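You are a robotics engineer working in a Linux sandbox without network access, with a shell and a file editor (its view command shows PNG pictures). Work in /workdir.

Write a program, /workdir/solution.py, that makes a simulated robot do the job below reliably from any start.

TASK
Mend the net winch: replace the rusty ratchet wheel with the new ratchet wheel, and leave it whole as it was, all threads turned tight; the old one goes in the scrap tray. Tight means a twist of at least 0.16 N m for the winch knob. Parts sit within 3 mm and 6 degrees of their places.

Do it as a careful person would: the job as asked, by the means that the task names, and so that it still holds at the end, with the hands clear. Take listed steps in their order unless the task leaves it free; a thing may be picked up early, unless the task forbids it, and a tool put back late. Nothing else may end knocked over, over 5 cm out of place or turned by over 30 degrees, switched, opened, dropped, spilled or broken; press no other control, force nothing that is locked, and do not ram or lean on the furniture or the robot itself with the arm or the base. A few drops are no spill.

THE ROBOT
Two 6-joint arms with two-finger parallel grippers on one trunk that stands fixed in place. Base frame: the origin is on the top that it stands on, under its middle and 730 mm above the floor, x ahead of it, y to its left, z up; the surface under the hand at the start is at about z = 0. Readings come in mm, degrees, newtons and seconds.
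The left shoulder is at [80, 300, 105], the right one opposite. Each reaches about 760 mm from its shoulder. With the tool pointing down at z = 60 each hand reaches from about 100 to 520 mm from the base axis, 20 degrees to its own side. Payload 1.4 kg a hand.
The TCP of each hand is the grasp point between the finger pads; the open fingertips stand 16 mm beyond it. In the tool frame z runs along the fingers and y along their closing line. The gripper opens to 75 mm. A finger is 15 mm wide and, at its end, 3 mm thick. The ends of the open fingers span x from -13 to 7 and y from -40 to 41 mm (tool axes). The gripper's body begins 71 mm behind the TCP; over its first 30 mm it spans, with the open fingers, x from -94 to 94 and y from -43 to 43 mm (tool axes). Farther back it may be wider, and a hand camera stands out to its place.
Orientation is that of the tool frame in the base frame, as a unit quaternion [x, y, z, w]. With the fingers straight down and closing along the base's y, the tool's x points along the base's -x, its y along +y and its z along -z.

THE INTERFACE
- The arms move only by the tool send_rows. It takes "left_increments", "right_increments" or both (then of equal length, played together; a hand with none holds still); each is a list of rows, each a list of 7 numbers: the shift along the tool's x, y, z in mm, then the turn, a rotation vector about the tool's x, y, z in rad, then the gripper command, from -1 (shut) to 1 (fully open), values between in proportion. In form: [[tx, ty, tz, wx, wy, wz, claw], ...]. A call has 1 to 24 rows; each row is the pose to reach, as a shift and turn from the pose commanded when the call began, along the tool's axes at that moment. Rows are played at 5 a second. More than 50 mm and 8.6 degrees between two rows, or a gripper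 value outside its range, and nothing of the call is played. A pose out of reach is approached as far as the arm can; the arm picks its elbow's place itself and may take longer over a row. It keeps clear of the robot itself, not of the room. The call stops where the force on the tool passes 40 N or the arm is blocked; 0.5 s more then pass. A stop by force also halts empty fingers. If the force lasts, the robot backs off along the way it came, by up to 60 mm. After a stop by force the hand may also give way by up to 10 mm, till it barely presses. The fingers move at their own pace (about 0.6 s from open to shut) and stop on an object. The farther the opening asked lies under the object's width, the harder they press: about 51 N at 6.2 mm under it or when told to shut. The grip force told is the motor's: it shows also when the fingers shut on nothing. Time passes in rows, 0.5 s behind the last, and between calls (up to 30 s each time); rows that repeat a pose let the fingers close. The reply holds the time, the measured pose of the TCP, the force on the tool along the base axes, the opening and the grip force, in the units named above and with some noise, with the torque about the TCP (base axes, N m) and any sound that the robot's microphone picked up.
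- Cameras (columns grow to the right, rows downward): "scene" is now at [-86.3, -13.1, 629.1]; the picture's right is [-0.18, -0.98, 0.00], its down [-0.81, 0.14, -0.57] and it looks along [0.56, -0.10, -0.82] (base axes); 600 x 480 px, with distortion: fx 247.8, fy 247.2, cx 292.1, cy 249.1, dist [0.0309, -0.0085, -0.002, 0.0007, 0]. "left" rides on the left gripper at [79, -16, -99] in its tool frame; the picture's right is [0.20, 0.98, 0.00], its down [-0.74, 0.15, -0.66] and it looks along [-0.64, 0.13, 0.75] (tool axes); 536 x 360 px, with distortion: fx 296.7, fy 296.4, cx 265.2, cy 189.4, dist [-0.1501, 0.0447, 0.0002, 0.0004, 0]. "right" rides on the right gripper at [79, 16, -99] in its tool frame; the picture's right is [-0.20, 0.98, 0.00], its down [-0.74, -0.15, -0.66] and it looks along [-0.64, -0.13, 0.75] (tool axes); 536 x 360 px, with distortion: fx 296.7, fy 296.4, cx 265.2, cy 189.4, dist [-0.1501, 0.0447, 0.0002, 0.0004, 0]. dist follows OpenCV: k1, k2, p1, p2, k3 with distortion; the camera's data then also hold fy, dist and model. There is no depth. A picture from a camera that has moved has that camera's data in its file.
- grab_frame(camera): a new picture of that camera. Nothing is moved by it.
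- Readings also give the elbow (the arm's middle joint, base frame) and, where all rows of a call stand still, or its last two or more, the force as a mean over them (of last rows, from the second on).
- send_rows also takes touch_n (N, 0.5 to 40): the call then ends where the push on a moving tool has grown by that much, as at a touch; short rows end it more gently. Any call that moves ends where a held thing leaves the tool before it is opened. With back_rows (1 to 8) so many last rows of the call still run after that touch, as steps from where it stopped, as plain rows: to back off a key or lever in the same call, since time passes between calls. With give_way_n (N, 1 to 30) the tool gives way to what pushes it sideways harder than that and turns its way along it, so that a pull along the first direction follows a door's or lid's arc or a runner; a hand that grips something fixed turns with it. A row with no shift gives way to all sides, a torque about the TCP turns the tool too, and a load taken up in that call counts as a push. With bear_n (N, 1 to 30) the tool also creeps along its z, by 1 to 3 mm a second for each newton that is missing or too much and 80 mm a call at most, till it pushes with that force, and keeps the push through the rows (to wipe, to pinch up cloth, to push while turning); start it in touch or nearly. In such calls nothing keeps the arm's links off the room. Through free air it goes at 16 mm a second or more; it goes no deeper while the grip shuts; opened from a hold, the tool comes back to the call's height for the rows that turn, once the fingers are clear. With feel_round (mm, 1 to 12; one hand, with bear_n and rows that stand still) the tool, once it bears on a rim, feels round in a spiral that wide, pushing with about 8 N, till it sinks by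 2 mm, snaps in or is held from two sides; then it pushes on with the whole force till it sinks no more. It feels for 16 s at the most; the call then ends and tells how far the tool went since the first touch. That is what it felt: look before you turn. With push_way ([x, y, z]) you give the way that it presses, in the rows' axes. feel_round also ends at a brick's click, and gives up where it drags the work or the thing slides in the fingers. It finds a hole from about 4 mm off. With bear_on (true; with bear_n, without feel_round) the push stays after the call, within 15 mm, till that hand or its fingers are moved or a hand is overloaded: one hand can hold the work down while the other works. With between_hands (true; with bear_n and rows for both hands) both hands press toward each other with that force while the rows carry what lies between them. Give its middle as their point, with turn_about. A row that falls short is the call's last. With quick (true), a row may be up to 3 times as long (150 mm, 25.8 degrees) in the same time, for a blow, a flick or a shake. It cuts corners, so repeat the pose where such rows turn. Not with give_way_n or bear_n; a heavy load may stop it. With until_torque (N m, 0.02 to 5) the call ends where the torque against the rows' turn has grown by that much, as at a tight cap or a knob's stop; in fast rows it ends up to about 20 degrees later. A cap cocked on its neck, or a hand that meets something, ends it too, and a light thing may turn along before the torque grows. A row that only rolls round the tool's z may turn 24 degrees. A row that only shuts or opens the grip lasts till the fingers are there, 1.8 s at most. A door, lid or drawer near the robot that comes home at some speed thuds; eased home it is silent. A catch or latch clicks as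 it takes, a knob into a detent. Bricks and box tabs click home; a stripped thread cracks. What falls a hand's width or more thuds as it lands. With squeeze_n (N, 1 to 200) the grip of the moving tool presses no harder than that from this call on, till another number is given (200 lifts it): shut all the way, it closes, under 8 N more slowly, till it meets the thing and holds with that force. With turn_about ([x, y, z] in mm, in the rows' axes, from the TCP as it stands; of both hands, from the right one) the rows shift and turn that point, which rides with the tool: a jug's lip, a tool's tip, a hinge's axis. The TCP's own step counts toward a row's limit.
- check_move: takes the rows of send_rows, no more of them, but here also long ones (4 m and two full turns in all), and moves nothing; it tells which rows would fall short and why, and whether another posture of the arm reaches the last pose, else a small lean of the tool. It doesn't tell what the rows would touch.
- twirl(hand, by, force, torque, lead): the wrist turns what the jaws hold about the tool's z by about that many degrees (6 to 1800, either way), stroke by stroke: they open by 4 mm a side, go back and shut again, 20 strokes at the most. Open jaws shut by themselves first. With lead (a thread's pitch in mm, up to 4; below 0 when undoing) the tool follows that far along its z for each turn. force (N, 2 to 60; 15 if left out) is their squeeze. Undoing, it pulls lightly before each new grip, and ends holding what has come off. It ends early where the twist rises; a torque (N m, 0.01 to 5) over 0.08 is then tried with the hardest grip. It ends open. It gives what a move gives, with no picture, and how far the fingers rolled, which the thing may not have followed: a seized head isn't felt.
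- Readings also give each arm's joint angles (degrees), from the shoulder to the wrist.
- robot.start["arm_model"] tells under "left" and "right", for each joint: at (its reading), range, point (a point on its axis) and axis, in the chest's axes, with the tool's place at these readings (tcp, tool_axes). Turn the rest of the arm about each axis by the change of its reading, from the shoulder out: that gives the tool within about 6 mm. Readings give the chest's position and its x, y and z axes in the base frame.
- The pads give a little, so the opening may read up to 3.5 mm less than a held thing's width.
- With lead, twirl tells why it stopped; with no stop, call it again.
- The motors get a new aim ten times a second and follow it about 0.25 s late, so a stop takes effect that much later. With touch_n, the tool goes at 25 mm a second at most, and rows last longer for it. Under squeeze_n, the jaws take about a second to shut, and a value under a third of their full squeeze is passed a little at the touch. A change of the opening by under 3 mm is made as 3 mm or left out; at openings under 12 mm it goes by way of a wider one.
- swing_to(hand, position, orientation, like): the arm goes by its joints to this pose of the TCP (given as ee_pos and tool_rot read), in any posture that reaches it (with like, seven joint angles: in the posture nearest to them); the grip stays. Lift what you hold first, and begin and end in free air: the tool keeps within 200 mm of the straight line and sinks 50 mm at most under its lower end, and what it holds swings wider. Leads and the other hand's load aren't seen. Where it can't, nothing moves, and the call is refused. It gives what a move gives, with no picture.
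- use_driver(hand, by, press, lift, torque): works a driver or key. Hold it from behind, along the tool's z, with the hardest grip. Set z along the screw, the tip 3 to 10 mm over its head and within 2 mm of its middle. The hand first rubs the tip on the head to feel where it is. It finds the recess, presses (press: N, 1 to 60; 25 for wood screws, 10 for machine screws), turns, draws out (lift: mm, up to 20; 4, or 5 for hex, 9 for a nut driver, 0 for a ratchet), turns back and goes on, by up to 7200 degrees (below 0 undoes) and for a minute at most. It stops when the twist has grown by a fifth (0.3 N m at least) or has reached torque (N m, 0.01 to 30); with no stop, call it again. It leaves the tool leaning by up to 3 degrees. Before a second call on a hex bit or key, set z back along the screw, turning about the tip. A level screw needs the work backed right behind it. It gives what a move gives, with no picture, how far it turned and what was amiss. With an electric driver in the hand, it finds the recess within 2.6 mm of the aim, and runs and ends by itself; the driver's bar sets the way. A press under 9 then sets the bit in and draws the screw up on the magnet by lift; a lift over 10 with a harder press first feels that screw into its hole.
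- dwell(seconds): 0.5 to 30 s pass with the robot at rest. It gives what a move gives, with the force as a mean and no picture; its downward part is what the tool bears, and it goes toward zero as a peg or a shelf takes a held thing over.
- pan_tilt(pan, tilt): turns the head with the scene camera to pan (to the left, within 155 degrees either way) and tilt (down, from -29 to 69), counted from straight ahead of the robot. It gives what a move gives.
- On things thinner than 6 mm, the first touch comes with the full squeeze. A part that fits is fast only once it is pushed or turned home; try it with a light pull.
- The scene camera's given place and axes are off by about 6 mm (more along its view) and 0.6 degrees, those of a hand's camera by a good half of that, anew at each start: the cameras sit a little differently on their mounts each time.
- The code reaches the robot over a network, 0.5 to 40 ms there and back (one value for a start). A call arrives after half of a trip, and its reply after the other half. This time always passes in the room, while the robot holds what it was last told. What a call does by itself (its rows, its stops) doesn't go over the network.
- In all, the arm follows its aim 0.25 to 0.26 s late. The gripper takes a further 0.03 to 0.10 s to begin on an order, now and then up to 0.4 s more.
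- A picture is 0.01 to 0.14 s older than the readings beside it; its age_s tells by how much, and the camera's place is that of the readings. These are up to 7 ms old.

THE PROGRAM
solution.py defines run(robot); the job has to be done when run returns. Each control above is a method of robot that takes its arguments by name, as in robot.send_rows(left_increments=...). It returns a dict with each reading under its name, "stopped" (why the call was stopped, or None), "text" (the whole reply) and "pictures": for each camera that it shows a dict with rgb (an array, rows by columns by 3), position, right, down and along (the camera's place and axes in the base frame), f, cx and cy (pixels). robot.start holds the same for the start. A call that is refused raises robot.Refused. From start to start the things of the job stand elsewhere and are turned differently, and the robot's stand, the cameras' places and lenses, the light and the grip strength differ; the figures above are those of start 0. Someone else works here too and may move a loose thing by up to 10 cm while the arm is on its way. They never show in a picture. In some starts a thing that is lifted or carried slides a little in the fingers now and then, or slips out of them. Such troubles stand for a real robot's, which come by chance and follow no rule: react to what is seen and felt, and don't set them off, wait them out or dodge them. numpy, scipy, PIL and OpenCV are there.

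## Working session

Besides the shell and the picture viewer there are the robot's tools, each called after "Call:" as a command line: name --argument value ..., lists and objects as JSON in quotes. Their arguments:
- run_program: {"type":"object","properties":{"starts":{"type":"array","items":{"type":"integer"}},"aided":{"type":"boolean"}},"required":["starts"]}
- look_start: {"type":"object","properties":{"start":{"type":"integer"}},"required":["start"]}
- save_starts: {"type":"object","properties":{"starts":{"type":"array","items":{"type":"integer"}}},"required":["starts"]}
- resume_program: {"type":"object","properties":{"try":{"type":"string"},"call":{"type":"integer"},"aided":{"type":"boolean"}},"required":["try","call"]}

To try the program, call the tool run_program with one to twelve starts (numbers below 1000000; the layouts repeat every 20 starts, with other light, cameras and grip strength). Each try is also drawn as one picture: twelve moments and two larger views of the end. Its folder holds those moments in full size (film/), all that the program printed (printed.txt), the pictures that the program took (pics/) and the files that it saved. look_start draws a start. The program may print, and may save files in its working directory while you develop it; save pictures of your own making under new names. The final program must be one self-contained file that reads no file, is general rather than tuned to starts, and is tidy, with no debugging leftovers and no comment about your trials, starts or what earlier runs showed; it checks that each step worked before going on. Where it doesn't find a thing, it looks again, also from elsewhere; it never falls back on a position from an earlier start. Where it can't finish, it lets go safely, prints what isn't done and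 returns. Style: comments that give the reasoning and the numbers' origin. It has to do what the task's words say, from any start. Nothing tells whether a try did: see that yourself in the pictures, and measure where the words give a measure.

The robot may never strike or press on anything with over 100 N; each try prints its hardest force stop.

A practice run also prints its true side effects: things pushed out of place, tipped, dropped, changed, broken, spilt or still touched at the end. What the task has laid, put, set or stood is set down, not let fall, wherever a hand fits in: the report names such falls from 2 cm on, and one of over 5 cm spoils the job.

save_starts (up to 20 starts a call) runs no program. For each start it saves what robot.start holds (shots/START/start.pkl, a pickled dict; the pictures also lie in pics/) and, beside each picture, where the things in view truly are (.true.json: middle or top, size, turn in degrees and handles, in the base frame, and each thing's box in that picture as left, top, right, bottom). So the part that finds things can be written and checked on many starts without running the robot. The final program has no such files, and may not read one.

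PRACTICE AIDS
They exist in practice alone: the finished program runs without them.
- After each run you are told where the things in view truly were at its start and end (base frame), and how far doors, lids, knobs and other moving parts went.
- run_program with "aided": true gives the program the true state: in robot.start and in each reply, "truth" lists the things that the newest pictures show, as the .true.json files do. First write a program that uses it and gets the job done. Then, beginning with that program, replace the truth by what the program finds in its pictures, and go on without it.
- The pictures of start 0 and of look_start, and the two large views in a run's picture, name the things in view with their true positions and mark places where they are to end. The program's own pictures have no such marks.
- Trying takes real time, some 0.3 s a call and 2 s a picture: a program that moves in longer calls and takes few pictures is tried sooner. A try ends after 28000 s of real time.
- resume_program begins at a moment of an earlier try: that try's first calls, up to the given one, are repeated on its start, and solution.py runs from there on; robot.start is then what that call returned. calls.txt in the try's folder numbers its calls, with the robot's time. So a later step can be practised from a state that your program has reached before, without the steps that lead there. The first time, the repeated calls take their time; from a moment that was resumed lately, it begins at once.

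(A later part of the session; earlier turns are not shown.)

View /workdir/pics/all0.png

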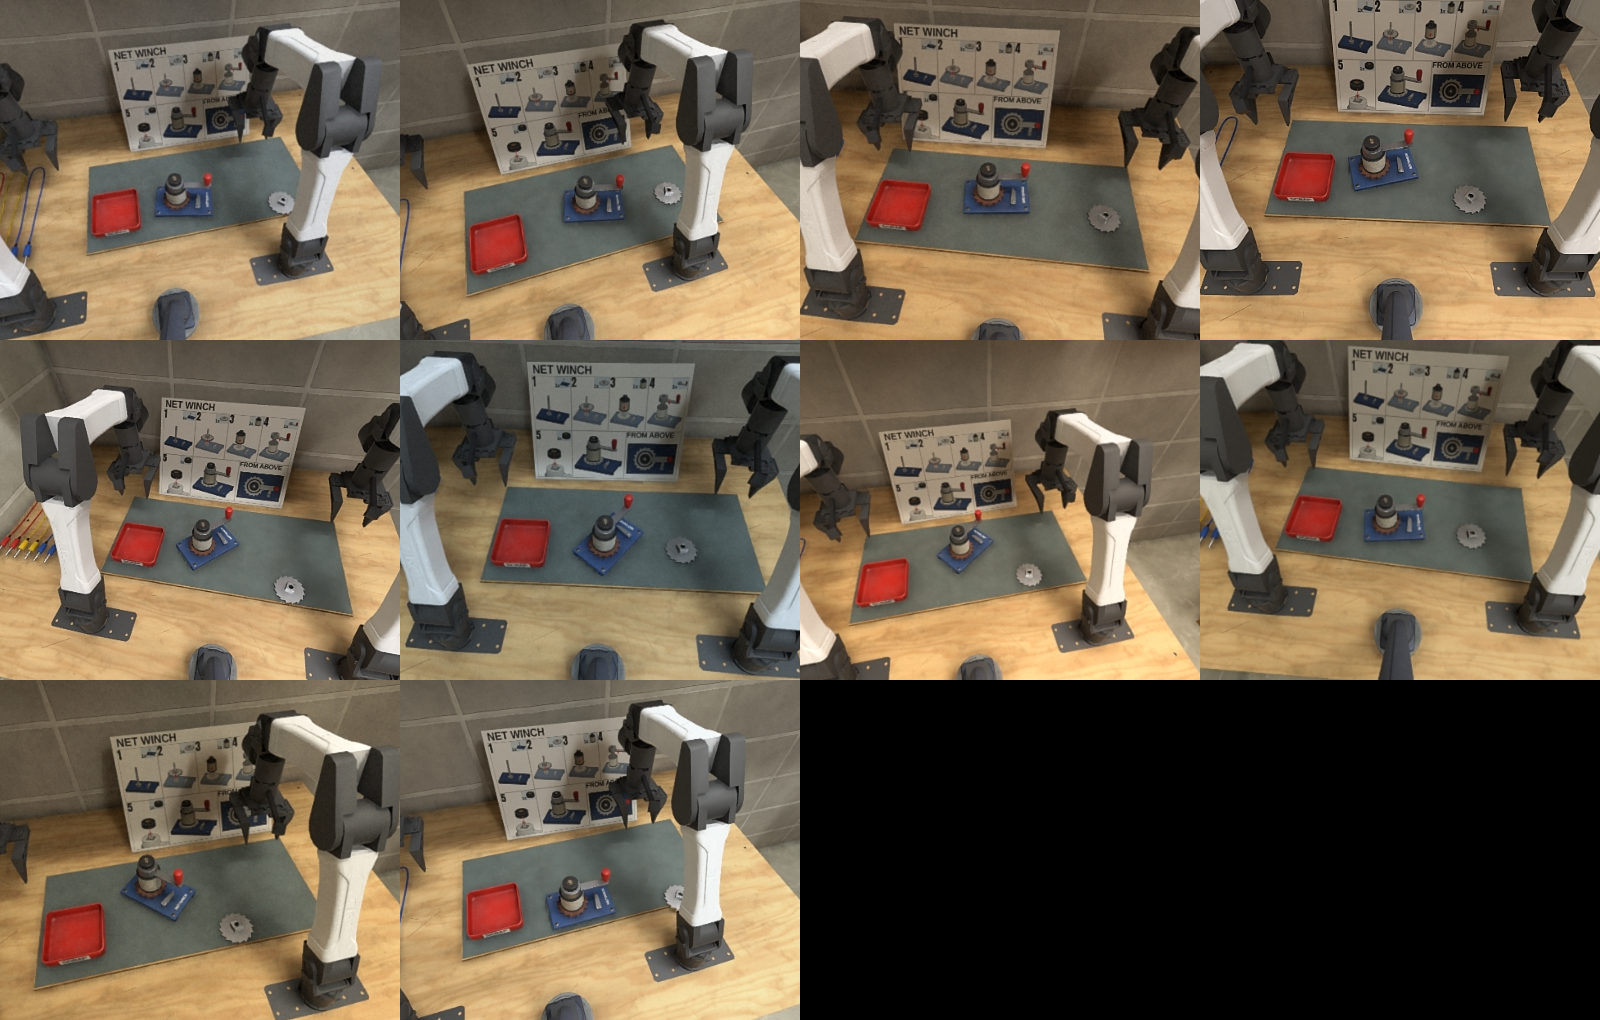

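View /workdir/pics/all1.png

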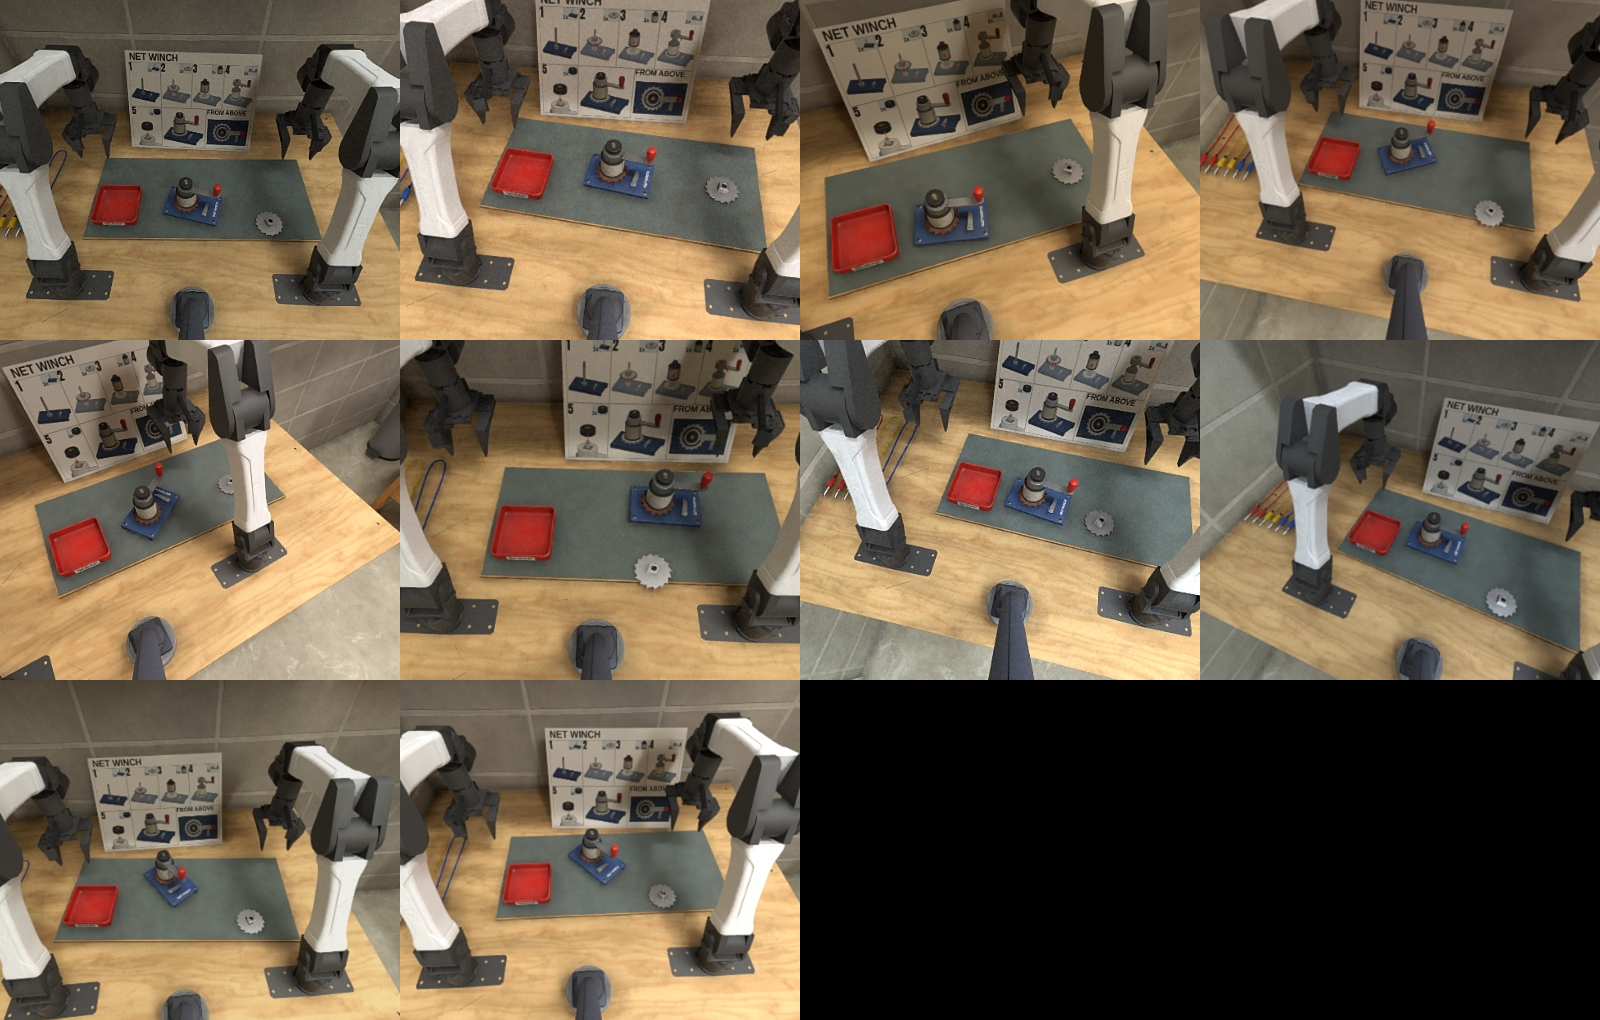

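```bash
mkdir -p /workdir/dev; cd /workdir; cat > dev/base.py <<'EOF'
import numpy as np, cv2, pickle, time, os
from scipy.spatial.transform import Rotation as Rot

DOWN = np.array([[-1.,0,0],[0,1,0],[0,0,-1]])
def rz(d): return Rot.from_euler('z', d, degrees=True).as_matrix()
def ry(d): return Rot.from_euler('y', d, degrees=True).as_matrix()
def rx(d): return Rot.from_euler('x', d, degrees=True).as_matrix()
LOG=[]
class Arm:
    def __init__(s, robot, side):
        s.robot, s.side = robot, side
        s.read(robot.start)
        s.cp, s.cR = s.p.copy(), s.R.copy()
        s.claw = 1.0
    def read(s, r):
        s.last = r
        s.p = np.array(r[s.side+'_ee_pos'], float)
        s.R = Rot.from_quat(r[s.side+'_tool_rot']).as_matrix()
        s.F = np.array(r[s.side+'_force'], float)
        s.T = np.array(r[s.side+'_wrist_torque'], float)
        s.opening = r[s.side+'_opening']
        s.q = r[s.side+'_joint angles']
    def rows(s, poses, **kw):
        rows=[]
        for p,R,c in poses:
            rows.append([*map(float, s.cR.T@(p-s.cp)), *map(float, Rot.from_matrix(s.cR.T@R).as_rotvec()), float(c)])
        r = s.robot.send_rows(**{s.side+'_increments': rows}, **kw)
        s.cp, s.cR, s.claw = poses[-1][0].copy(), poses[-1][1].copy(), poses[-1][2]
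        s.read(r)
        LOG.append(('rows', s.side, s.cp.copy(), s.cR.copy(), kw, {k:v for k,v in r.items()}))
        return r
    def move(s, p, R=None, claw=None, step=30., astep=7., hold=1, **kw):
        p=np.array(p,float); R = s.cR if R is None else R; claw = s.claw if claw is None else claw
        p0,R0=s.cp.copy(),s.cR.copy()
        rv=Rot.from_matrix(R0.T@R).as_rotvec()
        n=max(1,int(np.ceil(max(np.linalg.norm(p-p0)/step, np.degrees(np.linalg.norm(rv))/astep))))
        poses=[(p0+(p-p0)*k/n, R0@Rot.from_rotvec(rv*k/n).as_matrix(), claw) for k in range(1,n+1)]
        poses+= [poses[-1]]*hold
        for i in range(0,len(poses),24):
            r=s.rows(poses[i:i+24], **kw)
            if r['stopped']: print('STOPPED', r['stopped']); break
        e=Rot.from_matrix(s.R@s.cR.T).as_rotvec()
        print(s.side,'cmd',s.cp.round(1),'err',(s.p-s.cp).round(1),'rot err',np.degrees(e).round(2),'F',s.F,'T',s.T,'q',s.q,'open',s.opening)
        return r
    def grab(s, cam=None):
        cam=cam or s.side
        r=s.robot.grab_frame(camera=cam)
        LOG.append(('grab', cam, s.cp.copy(), s.cR.copy(), {}, {k:v for k,v in r.items()}))
        return r
def save():
    pickle.dump(LOG, open('log.pkl','wb'))
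def truth(r,name):
    for t in r['truth']:
        if t['name']==name: return t
EOF
cat > dev/e1.py <<'EOF'
def run(robot):
    print(os.getcwd(), os.listdir('.'), os.path.exists('/workdir/dev'))
    print(robot.start.keys(), dir(robot))
    print(robot.start['truth'])
    R=Arm(robot,'right'); L=Arm(robot,'left')
    try:
        w=np.array(truth(robot.start,'winch knob')['centre']); lf=np.array(truth(robot.start,'winch leaflet')['centre'])
        nw=np.array(truth(robot.start,'new ratchet wheel')['centre'])
        r=R.move(R.cp+[0,0,110],DOWN)
        print(r.keys(), r['text'], r['pictures'].keys())
        r=R.grab(); print(r.keys(), r['text'], r['pictures'].keys())
        for y in (-110,0,110):
            R.move([440,lf[1]+y,240],ry(-15)@DOWN); R.grab()
        R.move([w[0],w[1],240],DOWN); R.grab()
        R.move([w[0]-40,w[1],170],DOWN); R.grab()
        R.move([w[0]-20,w[1],170],ry(25)@DOWN); R.grab()
        R.move([w[0]-90,w[1],170],DOWN); R.grab()
        R.move([w[0]-90,w[1],90],DOWN); R.grab()
        R.move([w[0]-90,w[1],180],DOWN)
        R.move([nw[0],nw[1],180],DOWN); R.grab()
        R.move([nw[0],nw[1],60],DOWN); R.grab()
        R.move([nw[0],nw[1],180],DOWN)
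    finally:
        save()
EOF
cat dev/base.py dev/e1.py > solution.py
```

```text
(no output)
```

Call:
run_program --starts '[0]' --aided true

```text
start 0: the program ran to its end; ended at 19 s after 24 calls; force stops 2, the hardest at 53 N; side effects: none; picture: runs/003_start0/film.png
truly, at the start (base frame, mm): winch plate middle [287.0, -66.0, 71.0], turned -100.0 degrees; new ratchet wheel middle [230.0, -341.0, 21.0], turned -134.0 degrees; strap drum middle [290.0, -46.0, 77.0], turned -100.0 degrees; winch crank middle [284.0, -81.0, 117.0], turned -100.0 degrees; winch knob middle [290.0, -46.0, 122.0], turned -100.0 degrees; rusty ratchet wheel middle [290.0, -46.0, 45.0], turned -100.0 degrees; winch scrap top [283.0, 124.0, 15.0], turned -89.0 degrees; blue lead middle [383.0, 370.0, 3.0]; yellow lead middle [383.0, 430.0, 3.0]; blue plug middle [213.0, 354.0, 7.0], turned 90.0 degrees; winch repair board middle [337.0, -120.0, 5.0], turned -89.0 degrees; blue plug middle [213.0, 386.0, 7.0], turned 90.0 degrees; red lead middle [383.0, 490.0, 3.0]; scrap tray middle [283.0, 124.0, 25.0], turned -89.0 degrees; winch leaflet middle [623.0, -134.0, 133.0], turned -89.0 degrees; red plug middle [213.0, 506.0, 7.0], turned 90.0 degrees
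truly, at the end (base frame, mm): winch plate middle [287.0, -66.0, 71.0], turned -100.0 degrees; new ratchet wheel middle [230.0, -341.0, 21.0], turned -134.0 degrees; strap drum middle [291.0, -46.0, 77.0], turned -93.0 degrees; winch crank middle [289.0, -82.0, 117.0], turned -93.0 degrees; winch knob middle [290.0, -46.0, 122.0], turned -98.0 degrees; rusty ratchet wheel middle [290.0, -46.0, 45.0], turned -92.0 degrees; winch scrap top [283.0, 124.0, 15.0], turned -89.0 degrees; blue lead middle [383.0, 370.0, 3.0]; yellow lead middle [383.0, 430.0, 3.0]; blue plug middle [213.0, 354.0, 7.0], turned 90.0 degrees; blue plug middle [213.0, 386.0, 7.0], turned 90.0 degrees; red lead middle [383.0, 490.0, 3.0]; scrap tray middle [283.0, 124.0, 25.0], turned -89.0 degrees; red plug middle [213.0, 506.0, 7.0], turned 90.0 degrees; winch repair board middle [337.0, -120.0, 5.0], turned -89.0 degrees
ext', 'taken', 'truth', 'pictures']) taken dict_keys(['right'])
right cmd [ 440. -244.  240.] err [ -1.1  -1.1 -92.9] rot err [0.78 2.37 0.22] F [6.3 0.3 2.5] T [0.03 0.08 0.04] q [7.8, 23.3, 0.0, 70.5, 73.6, 90.9, 7.5] open 75.0
right cmd [ 440. -134.  240.] err [ -1.1   0.4 -84.4] rot err [1.22 0.3  0.39] F [-6.5 -3.1 -2.8] T [ 0.06 -0.03  0.05] q [23.2, 29.8, 0.0, 59.0, 77.1, 94.5, 22.3] open 75.0
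right cmd [440. -24. 240.] err [  1.4 -26.9 -85.5] rot err [ 1.69 -0.29  0.34] F [-2.8 -2.3 -1.9] T [ 0.08 -0.03  0.04] q [32.7, 44.1, 0.0, 35.4, 86.6, 96.7, 31.7] open 75.0
right cmd [290. -46. 240.] err [  6.3 -28.4 -92.4] rot err [0.   0.23 0.34] F [4.6 3.4 2.4] T [-0.02 -0.02  0.06] q [38.7, 20.2, 0.0, 75.6, 84.4, 89.8, 38.5] open 75.0
STOPPED stopped in row 4 (right hand): the force on the tool passed its limit at 44 N (the readings are from after the stop); the commanded pose is now the measured one
right cmd [250. -46. 170.] err [ 17.1 -33.5 -54. ] rot err [ 1.26 -2.52  0.11] F [-4.9 -3.  -1.9] T [ 0.   -0.11 -0.04] q [41.7, 11.1, 0.0, 94.0, 72.2, 90.8, 41.6] open 75.0
right cmd [270. -46. 170.] err [  3.5 -30.6 -47.9] rot err [ 1.77 -9.24 -0.51] F [-4.8 -1.3  2.3] T [-0.12 -0.11 -0.01] q [35.9, 25.7, 0.0, 78.1, 87.9, 79.3, 34.9] open 75.0
right cmd [200. -46. 170.] err [  8.2 -32.9 -66.6] rot err [ 0.8  -7.45  0.69] F [2.9 2.8 2.1] T [-0.04  0.06  0.04] q [52.1, -0.2, 0.0, 108.9, 66.0, 95.3, 51.2] open 75.0
right cmd [200. -46.  90.] err [ 34.5 -42.5 -26.7] rot err [ -2.07 -16.32   0.69] F [-9.8 -1.2 27.5] T [-1.34 -2.06 -0.61] q [52.0, 0.1, 0.0, 117.6, 53.6, 104.0, 50.3] open 75.0
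right cmd [200. -46. 180.] err [ 10.9 -34.9 -73.9] rot err [ 0.34 -8.83  0.11] F [ 1.5 -0.9 -1.8] T [ 0.04 -0.06  0.07] q [52.2, -0.7, 0.0, 108.5, 66.4, 96.8, 51.8] open 75.0
right cmd [ 230. -341.  180.] err [  1.9 -31.4 -71.4] rot err [ 0.92 -7.68 -0.8 ] F [-3.1  1.7 -2.2] T [-0.05  0.08 -0.07] q [-21.4, -16.1, 0.0, 121.2, 68.1, 86.4, -20.3] open 75.0
STOPPED stopped in row 5 (right hand): the force on the tool passed its limit at 53 N (the readings are from after the stop); the commanded pose is now the measured one
right cmd [ 230. -341.   60.] err [  6.3 -31.  -13. ] rot err [ 1.83 -5.96  0.  ] F [-1.  -0.6  2.7] T [ 0.12 -0.05 -0.02] q [-20.9, -11.1, 0.0, 131.8, 54.3, 86.2, -20.6] open 74.9
right cmd [ 230. -341.  180.] err [ -3.5 -34.6 -20.3] rot err [ 1.95 -5.04 -0.11] F [ 1.4  0.8 -1.3] T [-0.06 -0.06 -0.05] q [-22.6, -13.6, 0.0, 107.9, 81.7, 86.2, -22.4] open 75.0
```

```bash
cd /workdir/runs/003_start0; ls . pics film; cut -c1-1500 printed.txt | head -80; cat calls.txt | cut -c1-300
```

```text
.:
calls.txt
film
film.png
log.pkl
pics
printed.txt
solution.py

film:
00_0s.png
01_0s.png
02_7s.png
03_7s.png
04_7s.png
05_12s.png
06_12s.png
07_18s.png
08_18s.png
09_18s.png
10_19s.png
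11_19s.png

pics:
000_left.json
000_left.png
000_right.json
000_right.png
000_scene.json
000_scene.png
002_right.json
002_right.png
004_right.json
004_right.png
006_right.json
006_right.png
008_right.json
008_right.png
011_right.json
011_right.png
013_right.json
013_right.png
015_right.json
015_right.png
017_right.json
017_right.png
020_right.json
020_right.png
023_right.json
023_right.png
026_right.json
026_right.png
/workdir/runs/003_start0 ['.link', 'solution.py', 'printed.txt', 'pics'] True
dict_keys(['stopped', 'text', 'clock', 'left_ee_pos', 'left_tool_rot', 'left_force', 'left_wrist_torque', 'left_opening', 'left_grip_force', 'left_joint angles', 'left_elbow', 'right_ee_pos', 'right_tool_rot', 'right_force', 'right_wrist_torque', 'right_opening', 'right_grip_force', 'right_joint angles', 'right_elbow', 'chest position', 'chest axes', 'head pan, tilt', 'truth', 'pictures', 'arm_model']) ['Refused', '__class__', '__copy__', '__deepcopy__', '__delattr__', '__dict__', '__dir__', '__doc__', '__eq__', '__firstlineno__', '__format__', '__ge__', '__getattr__', '__getattribute__', '__getstate__', '__gt__', '__hash__', '__init__', '__init_subclass__', '__le__', '__lt__', '__module__', '__ne__', '__new__', '__reduce__', '__reduce_ex__', '__repr__', '__setattr__', '__sizeof__', '__static_attributes__', '__str__', '__subclasshook__', '__weakref__', '_answer', '_n', 'start']
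[{'name': 'winch plate', 'centre': [287.0, -66.0, 71.0], 'size': [160.0, 100.0, 120.0], 'yaw': -100.0, 'tilt': 0, 'foot_top_z': [11.0, 131.0]}, {'name': 'new ratchet wheel', 'centre': [230.0, -341.0, 21.0], 'size': [78.0, 78.0, 21.0], 'yaw': -134.0, 'tilt': 0, 'foot_top_z': [11.0, 32.0]}, {'name': 'strap drum', 'centre': [290.0, -46.0, 77.0], 'size': [56.0, 56.0, 74.0], 'yaw': -100.0, 'tilt': 0, 'foot_top_z': [41.0, 114.0]}, {'name': 'winch crank', 'centre': [284.0, -81.0, 117.0], 'size': [116.0, 46.0, 44.0], 'yaw': -100.0, 'tilt': 0, 'foot_top_z': [94.0, 139.0]}, {'name': 'winch knob', 'centre': [290.0, -46.0, 122.0], 'size': [36.0, 36.0, 14.0], 'yaw': -100.0, 'tilt': 0, 'foot_top_z': [115.0, 129.0]}, {'name': 'rusty ratchet wheel', 'centre': [290.0, -46.0, 45.0], 'size': [78.0, 78.0, 21.0], 'yaw': -100.0, 'tilt': 0, 'foot_top_z': [35.0, 56.0]}, {'name': 'winch scrap', 'top': [283.0, 124.0, 15.0], 'size': [119.0, 119.0], 'yaw': -89.0}, {'name': 'blue lead', 'centre': [383.0, 370.0, 3.0], 'corners': [[246.0, 386.0, 7.0], [246.0, 354.0, 7.0], [508.0, 358.0, 2.0], [508.0, 382.0, 2.0]], 'top_z': 7.0}, {'name': 'yellow lead', 'centre': [383.0, 430.0, 3.0], 'corners': [[246.0, 446.0, 7.0], [246.0, 414.0, 7.0], [508.0, 418.0, 2.0], [508.0, 442.0, 2.0]], 'top_z': 7.0}, {'name': 'blue plug', 'centre': [213.0, 354.0, 7.0], 'size': [14.0, 14.0, 70.0], 'yaw': 90.0, 'tilt': 90, 'foot_top_z': [0.0, 14.0]}, {'name': 'winch repair board', 'centre': [337.0, -120.0, 5.0], 'size': [660.0, 300.
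right cmd [ 398.9 -294.3  236.8] err [  2.6  -0.4 -92. ] rot err [ 0.57  0.23 -0.23] F [-2.4 -0.3 -2.1] T [ 0.02 -0.07  0.01] q [0.5, 26.6, 0.0, 67.2, 86.5, 89.4, 0.8] open 75.0
dict_keys(['stopped', 'text', 'clock', 'left_ee_pos', 'left_tool_rot', 'left_force', 'left_wrist_torque', 'left_opening', 'left_grip_force', 'left_joint angles', 'left_elbow', 'right_ee_pos', 'right_tool_rot', 'right_force', 'right_wrist_torque', 'right_opening', 'right_grip_force', 'right_joint angles', 'right_elbow', 'right hand out of reach, approached as far as the arm can', "right joints allow a turn about the tool's z of", 'chest position', 'chest axes', 'head pan, tilt', 'truth', 'pictures']) clock: 0.8
left_ee_pos: [397.1, 294.1, 119.5]
left_tool_rot: [-0.002, 1.0, -0.006, -0.007]
left_force: [0.3, 0.4, 0.5]
left_wrist_torque: [-0.02, 0.02, 0.0]
left_opening: 75.0
left_grip_force: 0.0
left_joint angles: [0.6, 25.3, 0.0, 75.0, 80.5, 89.3, 0.8]
left_elbow: [193.0, 299.0, 344.0]
right_ee_pos: [401.5, -294.7, 144.8]
right_tool_rot: [0.002, 1.0, 0.005, -0.002]
right_force: [-2.4, -0.3, -2.1]
right_wrist_torque: [0.02, -0.07, 0.01]
right_opening: 75.0
right_grip_force: 0.1
right_joint angles: [0.5, 26.6, 0.0, 67.2, 86.5, 89.4, 0.8]
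right_elbow: [197.9, -298.9, 341.0]
right hand out of reach, approached as far as the arm can: row 1 (row 1: joint 4 at its end (1 is at the shoulder); short by 6.0 mm and 0.0 degrees)
right joints allow a turn about the tool's z of: [120.0, -120.0]
chest position: [-0.1, 0.1, 105.1]
chest axes: [[1.0, 0.0, 0.0], [0.0, 1.0, 0.0], [0.0, 0.0, 1.0]]
head pan, tilt: [-10.1, 55.5] dict_keys([])
dict_keys(['stopped', 'text', 'taken', 'truth', 'pictures']) taken dict_keys(['right'])
right cmd [ 440. -244.  240.] err [ -1.1  -1.1 -92.9] rot err [0.78 2.37 0.22] F [6.3 0.3 2.5] T [0.03 0.08 0.04] q [7.8, 23.3, 0.0, 70.5, 73.6, 90.9, 7.5] open 75.0
right cmd [ 440. -134.  240.] err [ -1.1   0.4 -84.4] rot err [1.22 0.3  0.39] F [-6.5 -3.1 -2.8] T [ 0.06 -0.03  0.05] q [23.2, 29.8, 0.0, 59.0, 77.1, 94.5, 22.3] open 75.0
right cmd [440. -24. 240.] err [  1.4 -26.9 -85.5] rot err [ 1.69 -0.29  0.34] F [-2.8 -2.3 -1.9] T [ 0.08 -0.03  0.04] q [32.7, 44.1, 0.0, 35.4, 86.6, 96.7, 31.7] open 75.0
right cmd [290. -46. 240.] err [  6.3 -28.4 -92.4] rot err [0.   0.23 0.34] F [4.6 3.4 2.4] T [-0.02 -0.02  0.06] q [38.7, 20.2, 0.0, 75.6, 84.4, 89.8, 38.5] open 75.0
STOPPED stopped in row 4 (right hand): the force on the tool passed its limit at 44 N (the readings are from after the stop); the commanded pose is now the measured one
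right cmd [250. -46. 170.] err [ 17.1 -33.5 -54. ] rot err [ 1.26 -2.52  0.11] F [-4.9 -3.  -1.9] T [ 0.   -0.11 -0.04] q [41.7, 11.1, 0.0, 94.0, 72.2, 90.8, 41.6] open 75.0
right cmd [270. -46. 170.] err [  3.5 -30.6 -47.9] rot err [ 1.77 -9.24 -0.51] F [-4.8 -1.3  2.3] T [-0.12 -0.11 -0.01] q [35.9, 25.7, 0.0, 78.1, 87.9, 79.3, 34.9] open 75.0
right cmd [200. -46. 170.] err [  8.2 -32.9 -66.6] rot err [ 0.8  -7.45  0.69] F [2.9 2.8 2.1] T [-0.04  0.06  0.04] q [52.1, -0.2, 0.0, 108.9, 66.0, 95.3, 51.2] open 75.0
right cmd [200. -46.  90.] err [ 34.5 -42.5 -26.7] rot err [ -2.07 -16.32   0.69] F [-9.8 -1.2 27.5] T [-1.34 -2.06 -0.61] q [52.0, 0.1, 0.0, 117.6, 53.6, 104.0, 50.3] open 75.0
right cmd [200. -46. 180.] err [ 10.9 -34.9 -73.9] rot err [ 0.34 -8.83  0.11] F [ 1.5 -0.9 -1.8] T [ 0.04 -0.06  0.07] q [52.2, -0.7, 0.0, 108.5, 66.4, 96.8, 51.8] open 75.0
right cmd [ 230. -341.  180.] err [  1.9 -31.4 -71.4] rot err [ 0.92 -7.68 -0.8 ] F [-3.1  1.7 -2.2] T [-0.05  0.08 -0.07] q [-21.4, -16.1, 0.0, 121.2, 68.1, 86.4, -20.3] open 75.0
STOPPED stopped in row 5 (right hand): the force on the tool passed its limit at 53 N (the readings are from after the stop); the commanded pose is now the measured one
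right cmd [ 230. -341.   60.] err [  6.3 -31.  -13. ] rot err [ 1.83 -5.96  0.  ] F [-1.  -0.6  2.7] T [ 0.12 -0.05 -0.02] q [-20.9, -11.1, 0.0, 131.8, 54.3, 86.2, -20.6] open 74.9
right cmd [ 230. -341.  180.] err [ -3.5 -34.6 -20.3] rot err [ 1.95 -5.04 -0.11] F [ 1.4  0.8 -1.3] T [-0.06 -0.06 -0.05] q [-22.6, -13.6, 0.0, 107.9, 81.7, 86.2, -22.4] open 75.0
1 0.8 s send_rows
2 0.8 s grab_frame
3 2.1 s send_rows
4 2.1 s grab_frame
5 3.6 s send_rows
6 3.6 s grab_frame
7 4.9 s send_rows
8 4.9 s grab_frame
9 6.8 s send_rows
10 6.8 s grab_frame
11 8.2 s send_rows
12 8.2 s grab_frame
13 9.5 s send_rows
14 9.5 s grab_frame
15 11.0 s send_rows
16 11.0 s grab_frame
17 12.3 s send_rows
18 12.4 s grab_frame
19 13.7 s send_rows
20 16.4 s send_rows
21 16.4 s grab_frame
22 17.9 s send_rows
23 17.9 s grab_frame
24 19.5 s send_rows
```

View /workdir/runs/003_start0/film.png

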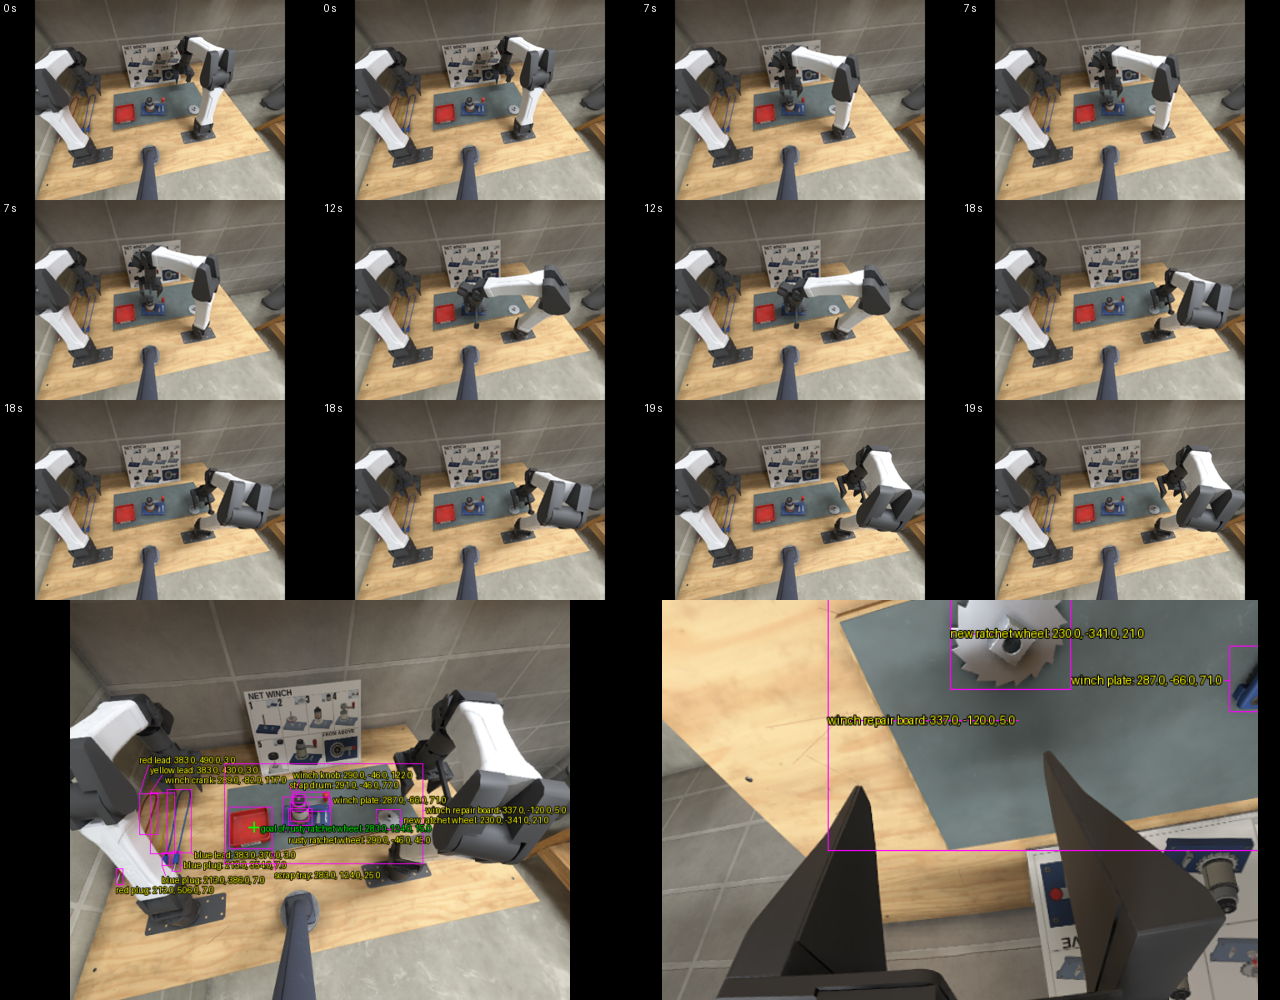

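```bash
cd /workdir; cat > dev/mont.py <<'EOF'
import sys, numpy as np, cv2
def mont(files,out,cols=3,rot=True,scale=1.0):
    ims=[]
    for f in files:
        im=cv2.imread(f)
        if rot and 'scene' not in f: im=im[::-1,::-1].copy()
        im=cv2.resize(im,(int(536*scale),int(360*scale)),interpolation=cv2.INTER_CUBIC)
        cv2.putText(im,f.split('/')[-1],(5,15),cv2.FONT_HERSHEY_SIMPLEX,0.5,(0,255,255),1)
        ims.append(im)
    while len(ims)%cols: ims.append(np.zeros_like(ims[0]))
    cv2.imwrite(out,np.vstack([np.hstack(ims[i:i+cols]) for i in range(0,len(ims),cols)]))
if __name__=='__main__':
    mont(sys.argv[4:],sys.argv[1],int(sys.argv[2]),True,float(sys.argv[3]))
EOF
python3 dev/mont.py pics/m.png 3 1 runs/003_start0/pics/0{04,06,08,11,13,15,17,20,23}_right.png
```

```text
(no output)
```

View /workdir/pics/m.png

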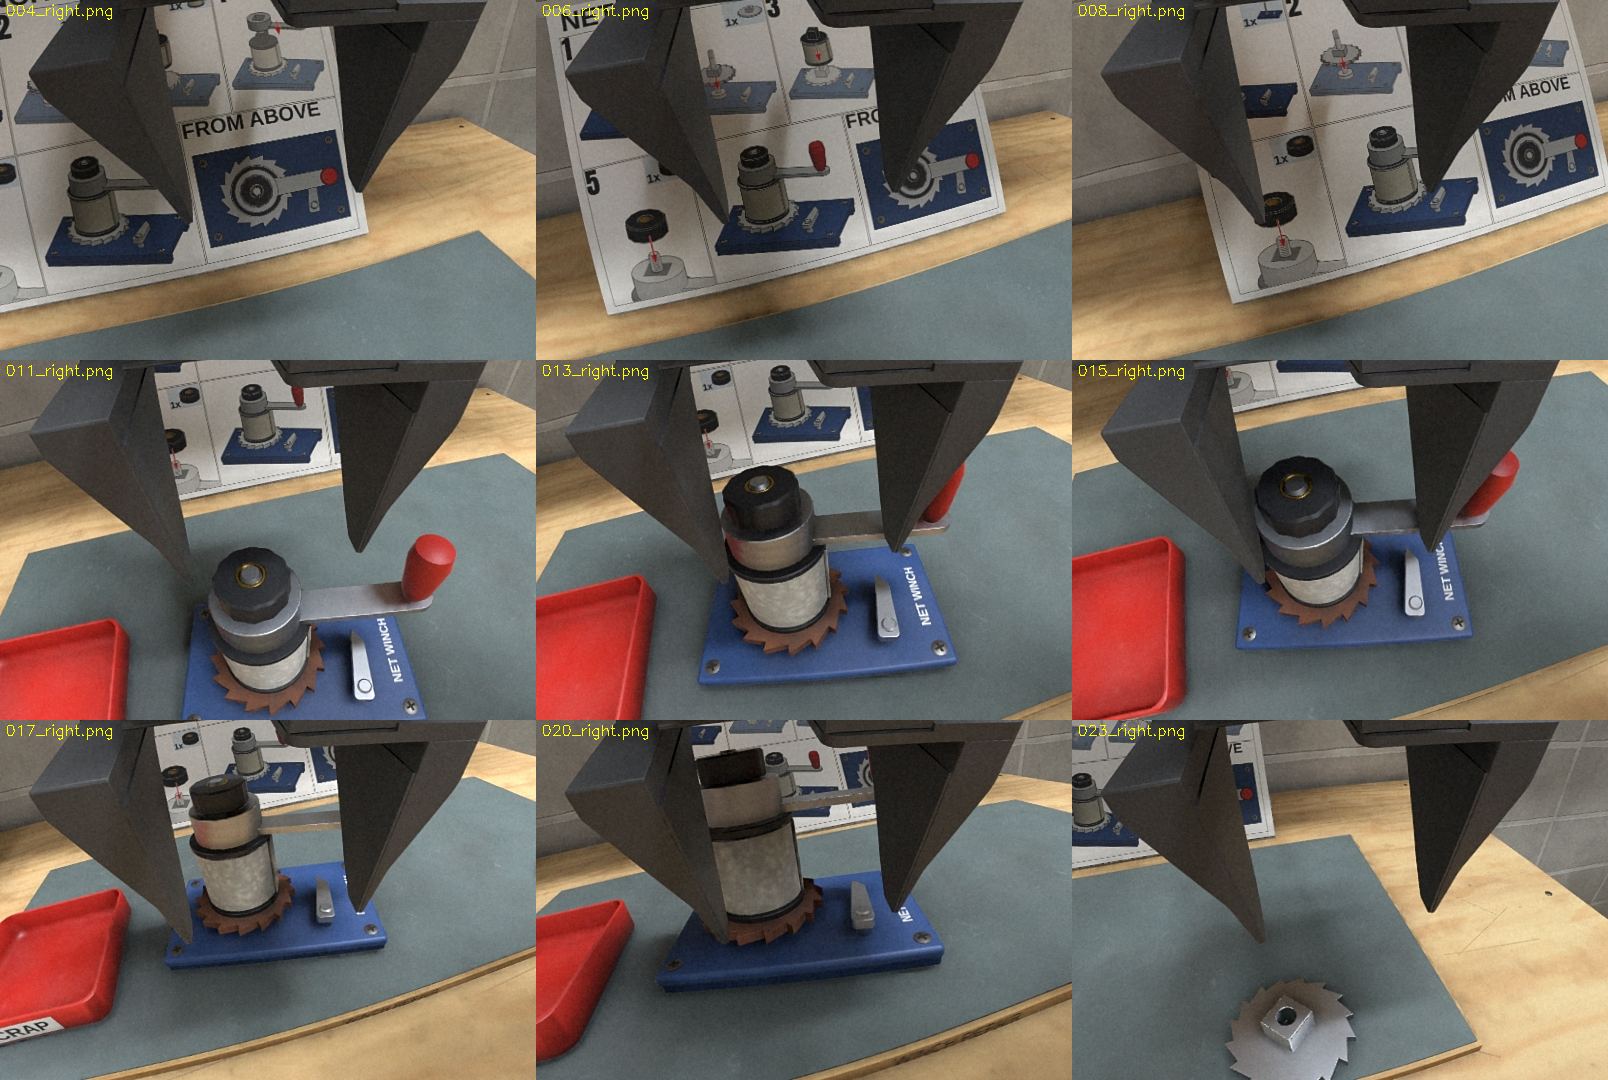

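```bash
cd /workdir; python3 -c "
import cv2,numpy as np
def c(f,x0,y0,x1,y1,s):
    im=cv2.imread('runs/003_start0/pics/'+f)[::-1,::-1][y0:y1,x0:x1]
    return cv2.resize(im,None,fx=s,fy=s,interpolation=cv2.INTER_CUBIC)
a=np.hstack([c('004_right.png',210,0,340,100,4),c('006_right.png',230,10,360,110,4),c('008_right.png',210,10,340,110,4)])
b=np.hstack([c('008_right.png',160,190,290,300,4),c('004_right.png',200,130,330,240,4),c('023_right.png',155,250,285,360,4)])
cv2.imwrite('pics/m.png',np.vstack([a,b]))
"
cat > dev/kin.py <<'EOF'
import numpy as np
from scipy.spatial.transform import Rotation as Rot
IDX=[0,1,3,4,5,6]
def rodr(a,t):
    K=np.array([[0,-a[2],a[1]],[a[2],0,-a[0]],[-a[1],a[0],0]])
    return np.eye(3)+np.sin(t)*K+(1-np.cos(t))*K@K
class Kin:
    def __init__(s,start,side):
        m=start['arm_model'][side]; c=np.array(start['chest position'])
        s.at=np.array(m['at'])[IDX]; s.lim=np.array(m['range'])[IDX]
        s.pt=np.array(m['point'])[IDX]+c; s.ax=np.array(m['axis'])[IDX]; s.ax/=np.linalg.norm(s.ax,axis=1)[:,None]
        s.tcp=np.array(m['tcp'])+c; s.R0=Rot.from_matrix(np.array(m['tool_axes']).T).as_matrix()
    def fk(s,q,jac=False):
        R=np.eye(3); t=np.zeros(3); P=[];A=[]
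        for i in range(6):
            P.append(R@s.pt[i]+t); A.append(R@s.ax[i])
            Q=rodr(s.ax[i],np.radians(q[i]-s.at[i]))
            t=t+R@(s.pt[i]-Q@s.pt[i]); R=R@Q
        p=R@s.tcp+t; R=R@s.R0
        if not jac: return p,R
        P=np.array(P);A=np.array(A)
        return p,R,np.vstack([np.cross(A,p-P).T,A.T]),P
    def ik(s,p,R,q0=None):
        q=np.array(s.at if q0 is None else q0,float)
        for it in range(40):
            p1,R1,J,_=s.fk(q,True)
            e=np.r_[p-p1,200*Rot.from_matrix(R@R1.T).as_rotvec()]
            if np.linalg.norm(e)<0.01: return q
            J[3:]*=200
            d=np.linalg.solve(J.T@J+4*np.eye(6),J.T@e)
            d*=min(1,0.4/np.abs(d).max())
            q=q+np.degrees(d)
        return None
    def margin(s,q):
        return -99 if q is None else min((q-s.lim[:,0]).min(),(s.lim[:,1]-q).min())
EOF
cat > dev/t1.py <<'EOF'
import pickle,sys; sys.path.insert(0,'dev')
from kin import *; from base import *
st=pickle.load(open('shots/0/start.pkl','rb'))
K=Kin(st,'right')
for l in pickle.load(open('runs/003_start0/log.pkl','rb')):
    if l[0]=='rows':
        r=l[5]; q=np.array(r['right_joint angles'])[IDX]
        p,R=K.fk(q)
        print(q,(p-r['right_ee_pos']).round(2),np.degrees(Rot.from_matrix(R@Rot.from_quat(r['right_tool_rot']).as_matrix().T).as_rotvec()).round(2), [ (k,v) for k,v in r.items() if 'reach' in k])
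print('max z by radius and tilt (margin 0)')
for tilt in (0,3,6,10,15,20,30,40,50,60,75,90):
    out=[]
    for r in range(150,561,30):
        ok=[z for z in range(20,330,4) if K.margin(K.ik(np.array([60+r,-300,z]),ry(-tilt)@DOWN))>=0]
        out.append('%d:%s'%(r,'%d-%d'%(min(ok),max(ok)) if ok else '-'))
    print(tilt,' '.join(out))
EOF
python3 dev/t1.py
```

```text
[ 0.5 26.6 67.2 86.5 89.4  0.8] [-0.27  0.2  -0.01] [ 0.02  0.07 -0.07] [('right hand out of reach, approached as far as the arm can', 'row 1 (row 1: joint 4 at its end (1 is at the shoulder); short by 6.0 mm and 0.0 degrees)')]
[ 7.8 23.3 70.5 73.6 90.9  7.5] [-0.29  0.31  0.06] [-0.03  0.02  0.08] []
[23.2 29.8 59.  77.1 94.5 22.3] [0.19 0.22 0.01] [ 0.04 -0.03  0.12] []
[32.7 44.1 35.4 86.6 96.7 31.7] [-0.19  0.14  0.09] [ 0.02 -0.02  0.07] [('right hand out of reach, approached as far as the arm can', 'row 4 (row 4: joint 4 at its end (1 is at the shoulder); short by 29.0 mm and 0.0 degrees)')]
[38.7 20.2 75.6 84.4 89.8 38.5] [0.21 0.03 0.17] [ 0.03  0.05 -0.14] []
[41.7 11.1 94.  72.2 90.8 41.6] [-0.1   0.26  0.36] [-0.06 -0.03 -0.03] []
[35.9 25.7 78.1 87.9 79.3 34.9] [0.12 0.19 0.2 ] [ 0.09 -0.08  0.  ] [('right hand out of reach, approached as far as the arm can', 'row 4 (row 4: joint 4 at its end (1 is at the shoulder); short by 7.0 mm and 8.0 degrees)')]
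[ 52.1  -0.2 108.9  66.   95.3  51.2] [-0.24 -0.06 -0.23] [ 0.07  0.01 -0.03] []
[5.200e+01 1.000e-01 1.176e+02 5.360e+01 1.040e+02 5.030e+01] [-0.    0.23  0.1 ] [ 0.06  0.01 -0.06] []
[ 52.2  -0.7 108.5  66.4  96.8  51.8] [0.28 0.09 0.54] [ 0.05 -0.09 -0.06] []
[-21.4 -16.1 121.2  68.1  86.4 -20.3] [-0.19  0.06  0.18] [ 0.02  0.05 -0.08] []
[-20.9 -11.1 131.8  54.3  86.2 -20.6] [-0.16  0.1   0.11] [-0.05 -0.06 -0.14] []
[-22.6 -13.6 107.9  81.7  86.2 -22.4] [0.05 0.18 0.2 ] [ 0.02 -0.11  0.05] []
max z by radius and tilt (margin 0)
0 150:20-168 180:20-176 210:20-176 240:20-176 270:20-172 300:20-168 330:20-156 360:20-140 390:20-120 420:20-88 450:20-48 480:- 510:- 540:-
3 150:20-176 180:20-184 210:20-188 240:20-188 270:20-188 300:20-180 330:20-172 360:20-156 390:20-136 420:20-112 450:20-76 480:- 510:- 540:-
6 150:20-184 180:20-192 210:20-200 240:20-200 270:20-200 300:20-192 330:20-184 360:20-172 390:20-156 420:20-132 450:20-100 480:20-48 510:- 540:-
10 150:20-196 180:20-208 210:20-212 240:20-216 270:20-216 300:20-212 330:20-204 360:20-192 390:20-176 420:20-156 450:20-128 480:20-88 510:- 540:-
15 150:20-212 180:20-224 210:20-232 240:20-236 270:20-236 300:20-236 330:20-228 360:20-220 390:20-204 420:20-188 450:20-160 480:20-128 510:20-72 540:-
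20 150:20-228 180:20-240 210:20-252 240:20-256 270:20-260 300:20-256 330:20-252 360:20-244 390:20-232 420:20-216 450:20-192 480:20-160 510:20-116 540:20-56
30 150:20-264 180:20-280 210:20-292 240:20-300 270:20-304 300:20-304 330:20-300 360:20-296 390:20-284 420:20-272 450:20-252 480:20-224 510:20-188 540:20-148
40 150:20-308 180:20-324 210:20-328 240:20-328 270:20-328 300:20-328 330:20-328 360:20-328 390:20-328 420:20-324 450:20-304 480:20-280 510:20-252 540:20-216
50 150:20-328 180:20-328 210:20-328 240:20-328 270:20-328 300:20-328 330:20-328 360:20-328 390:20-328 420:20-328 450:20-328 480:20-328 510:20-308 540:20-280
60 150:100-328 180:40-328 210:32-328 240:28-328 270:20-328 300:20-328 330:20-328 360:20-328 390:20-328 420:20-328 450:20-328 480:20-328 510:20-328 540:20-328
75 150:- 180:160-328 210:108-328 240:88-328 270:84-328 300:64-328 330:20-328 360:20-328 390:20-328 420:20-328 450:20-328 480:20-328 510:20-328 540:20-328
90 150:272-328 180:244-328 210:208-328 240:144-328 270:148-328 300:140-328 330:112-328 360:84-328 390:76-328 420:68-328 450:56-328 480:36-328 510:20-328 540:20-328
```

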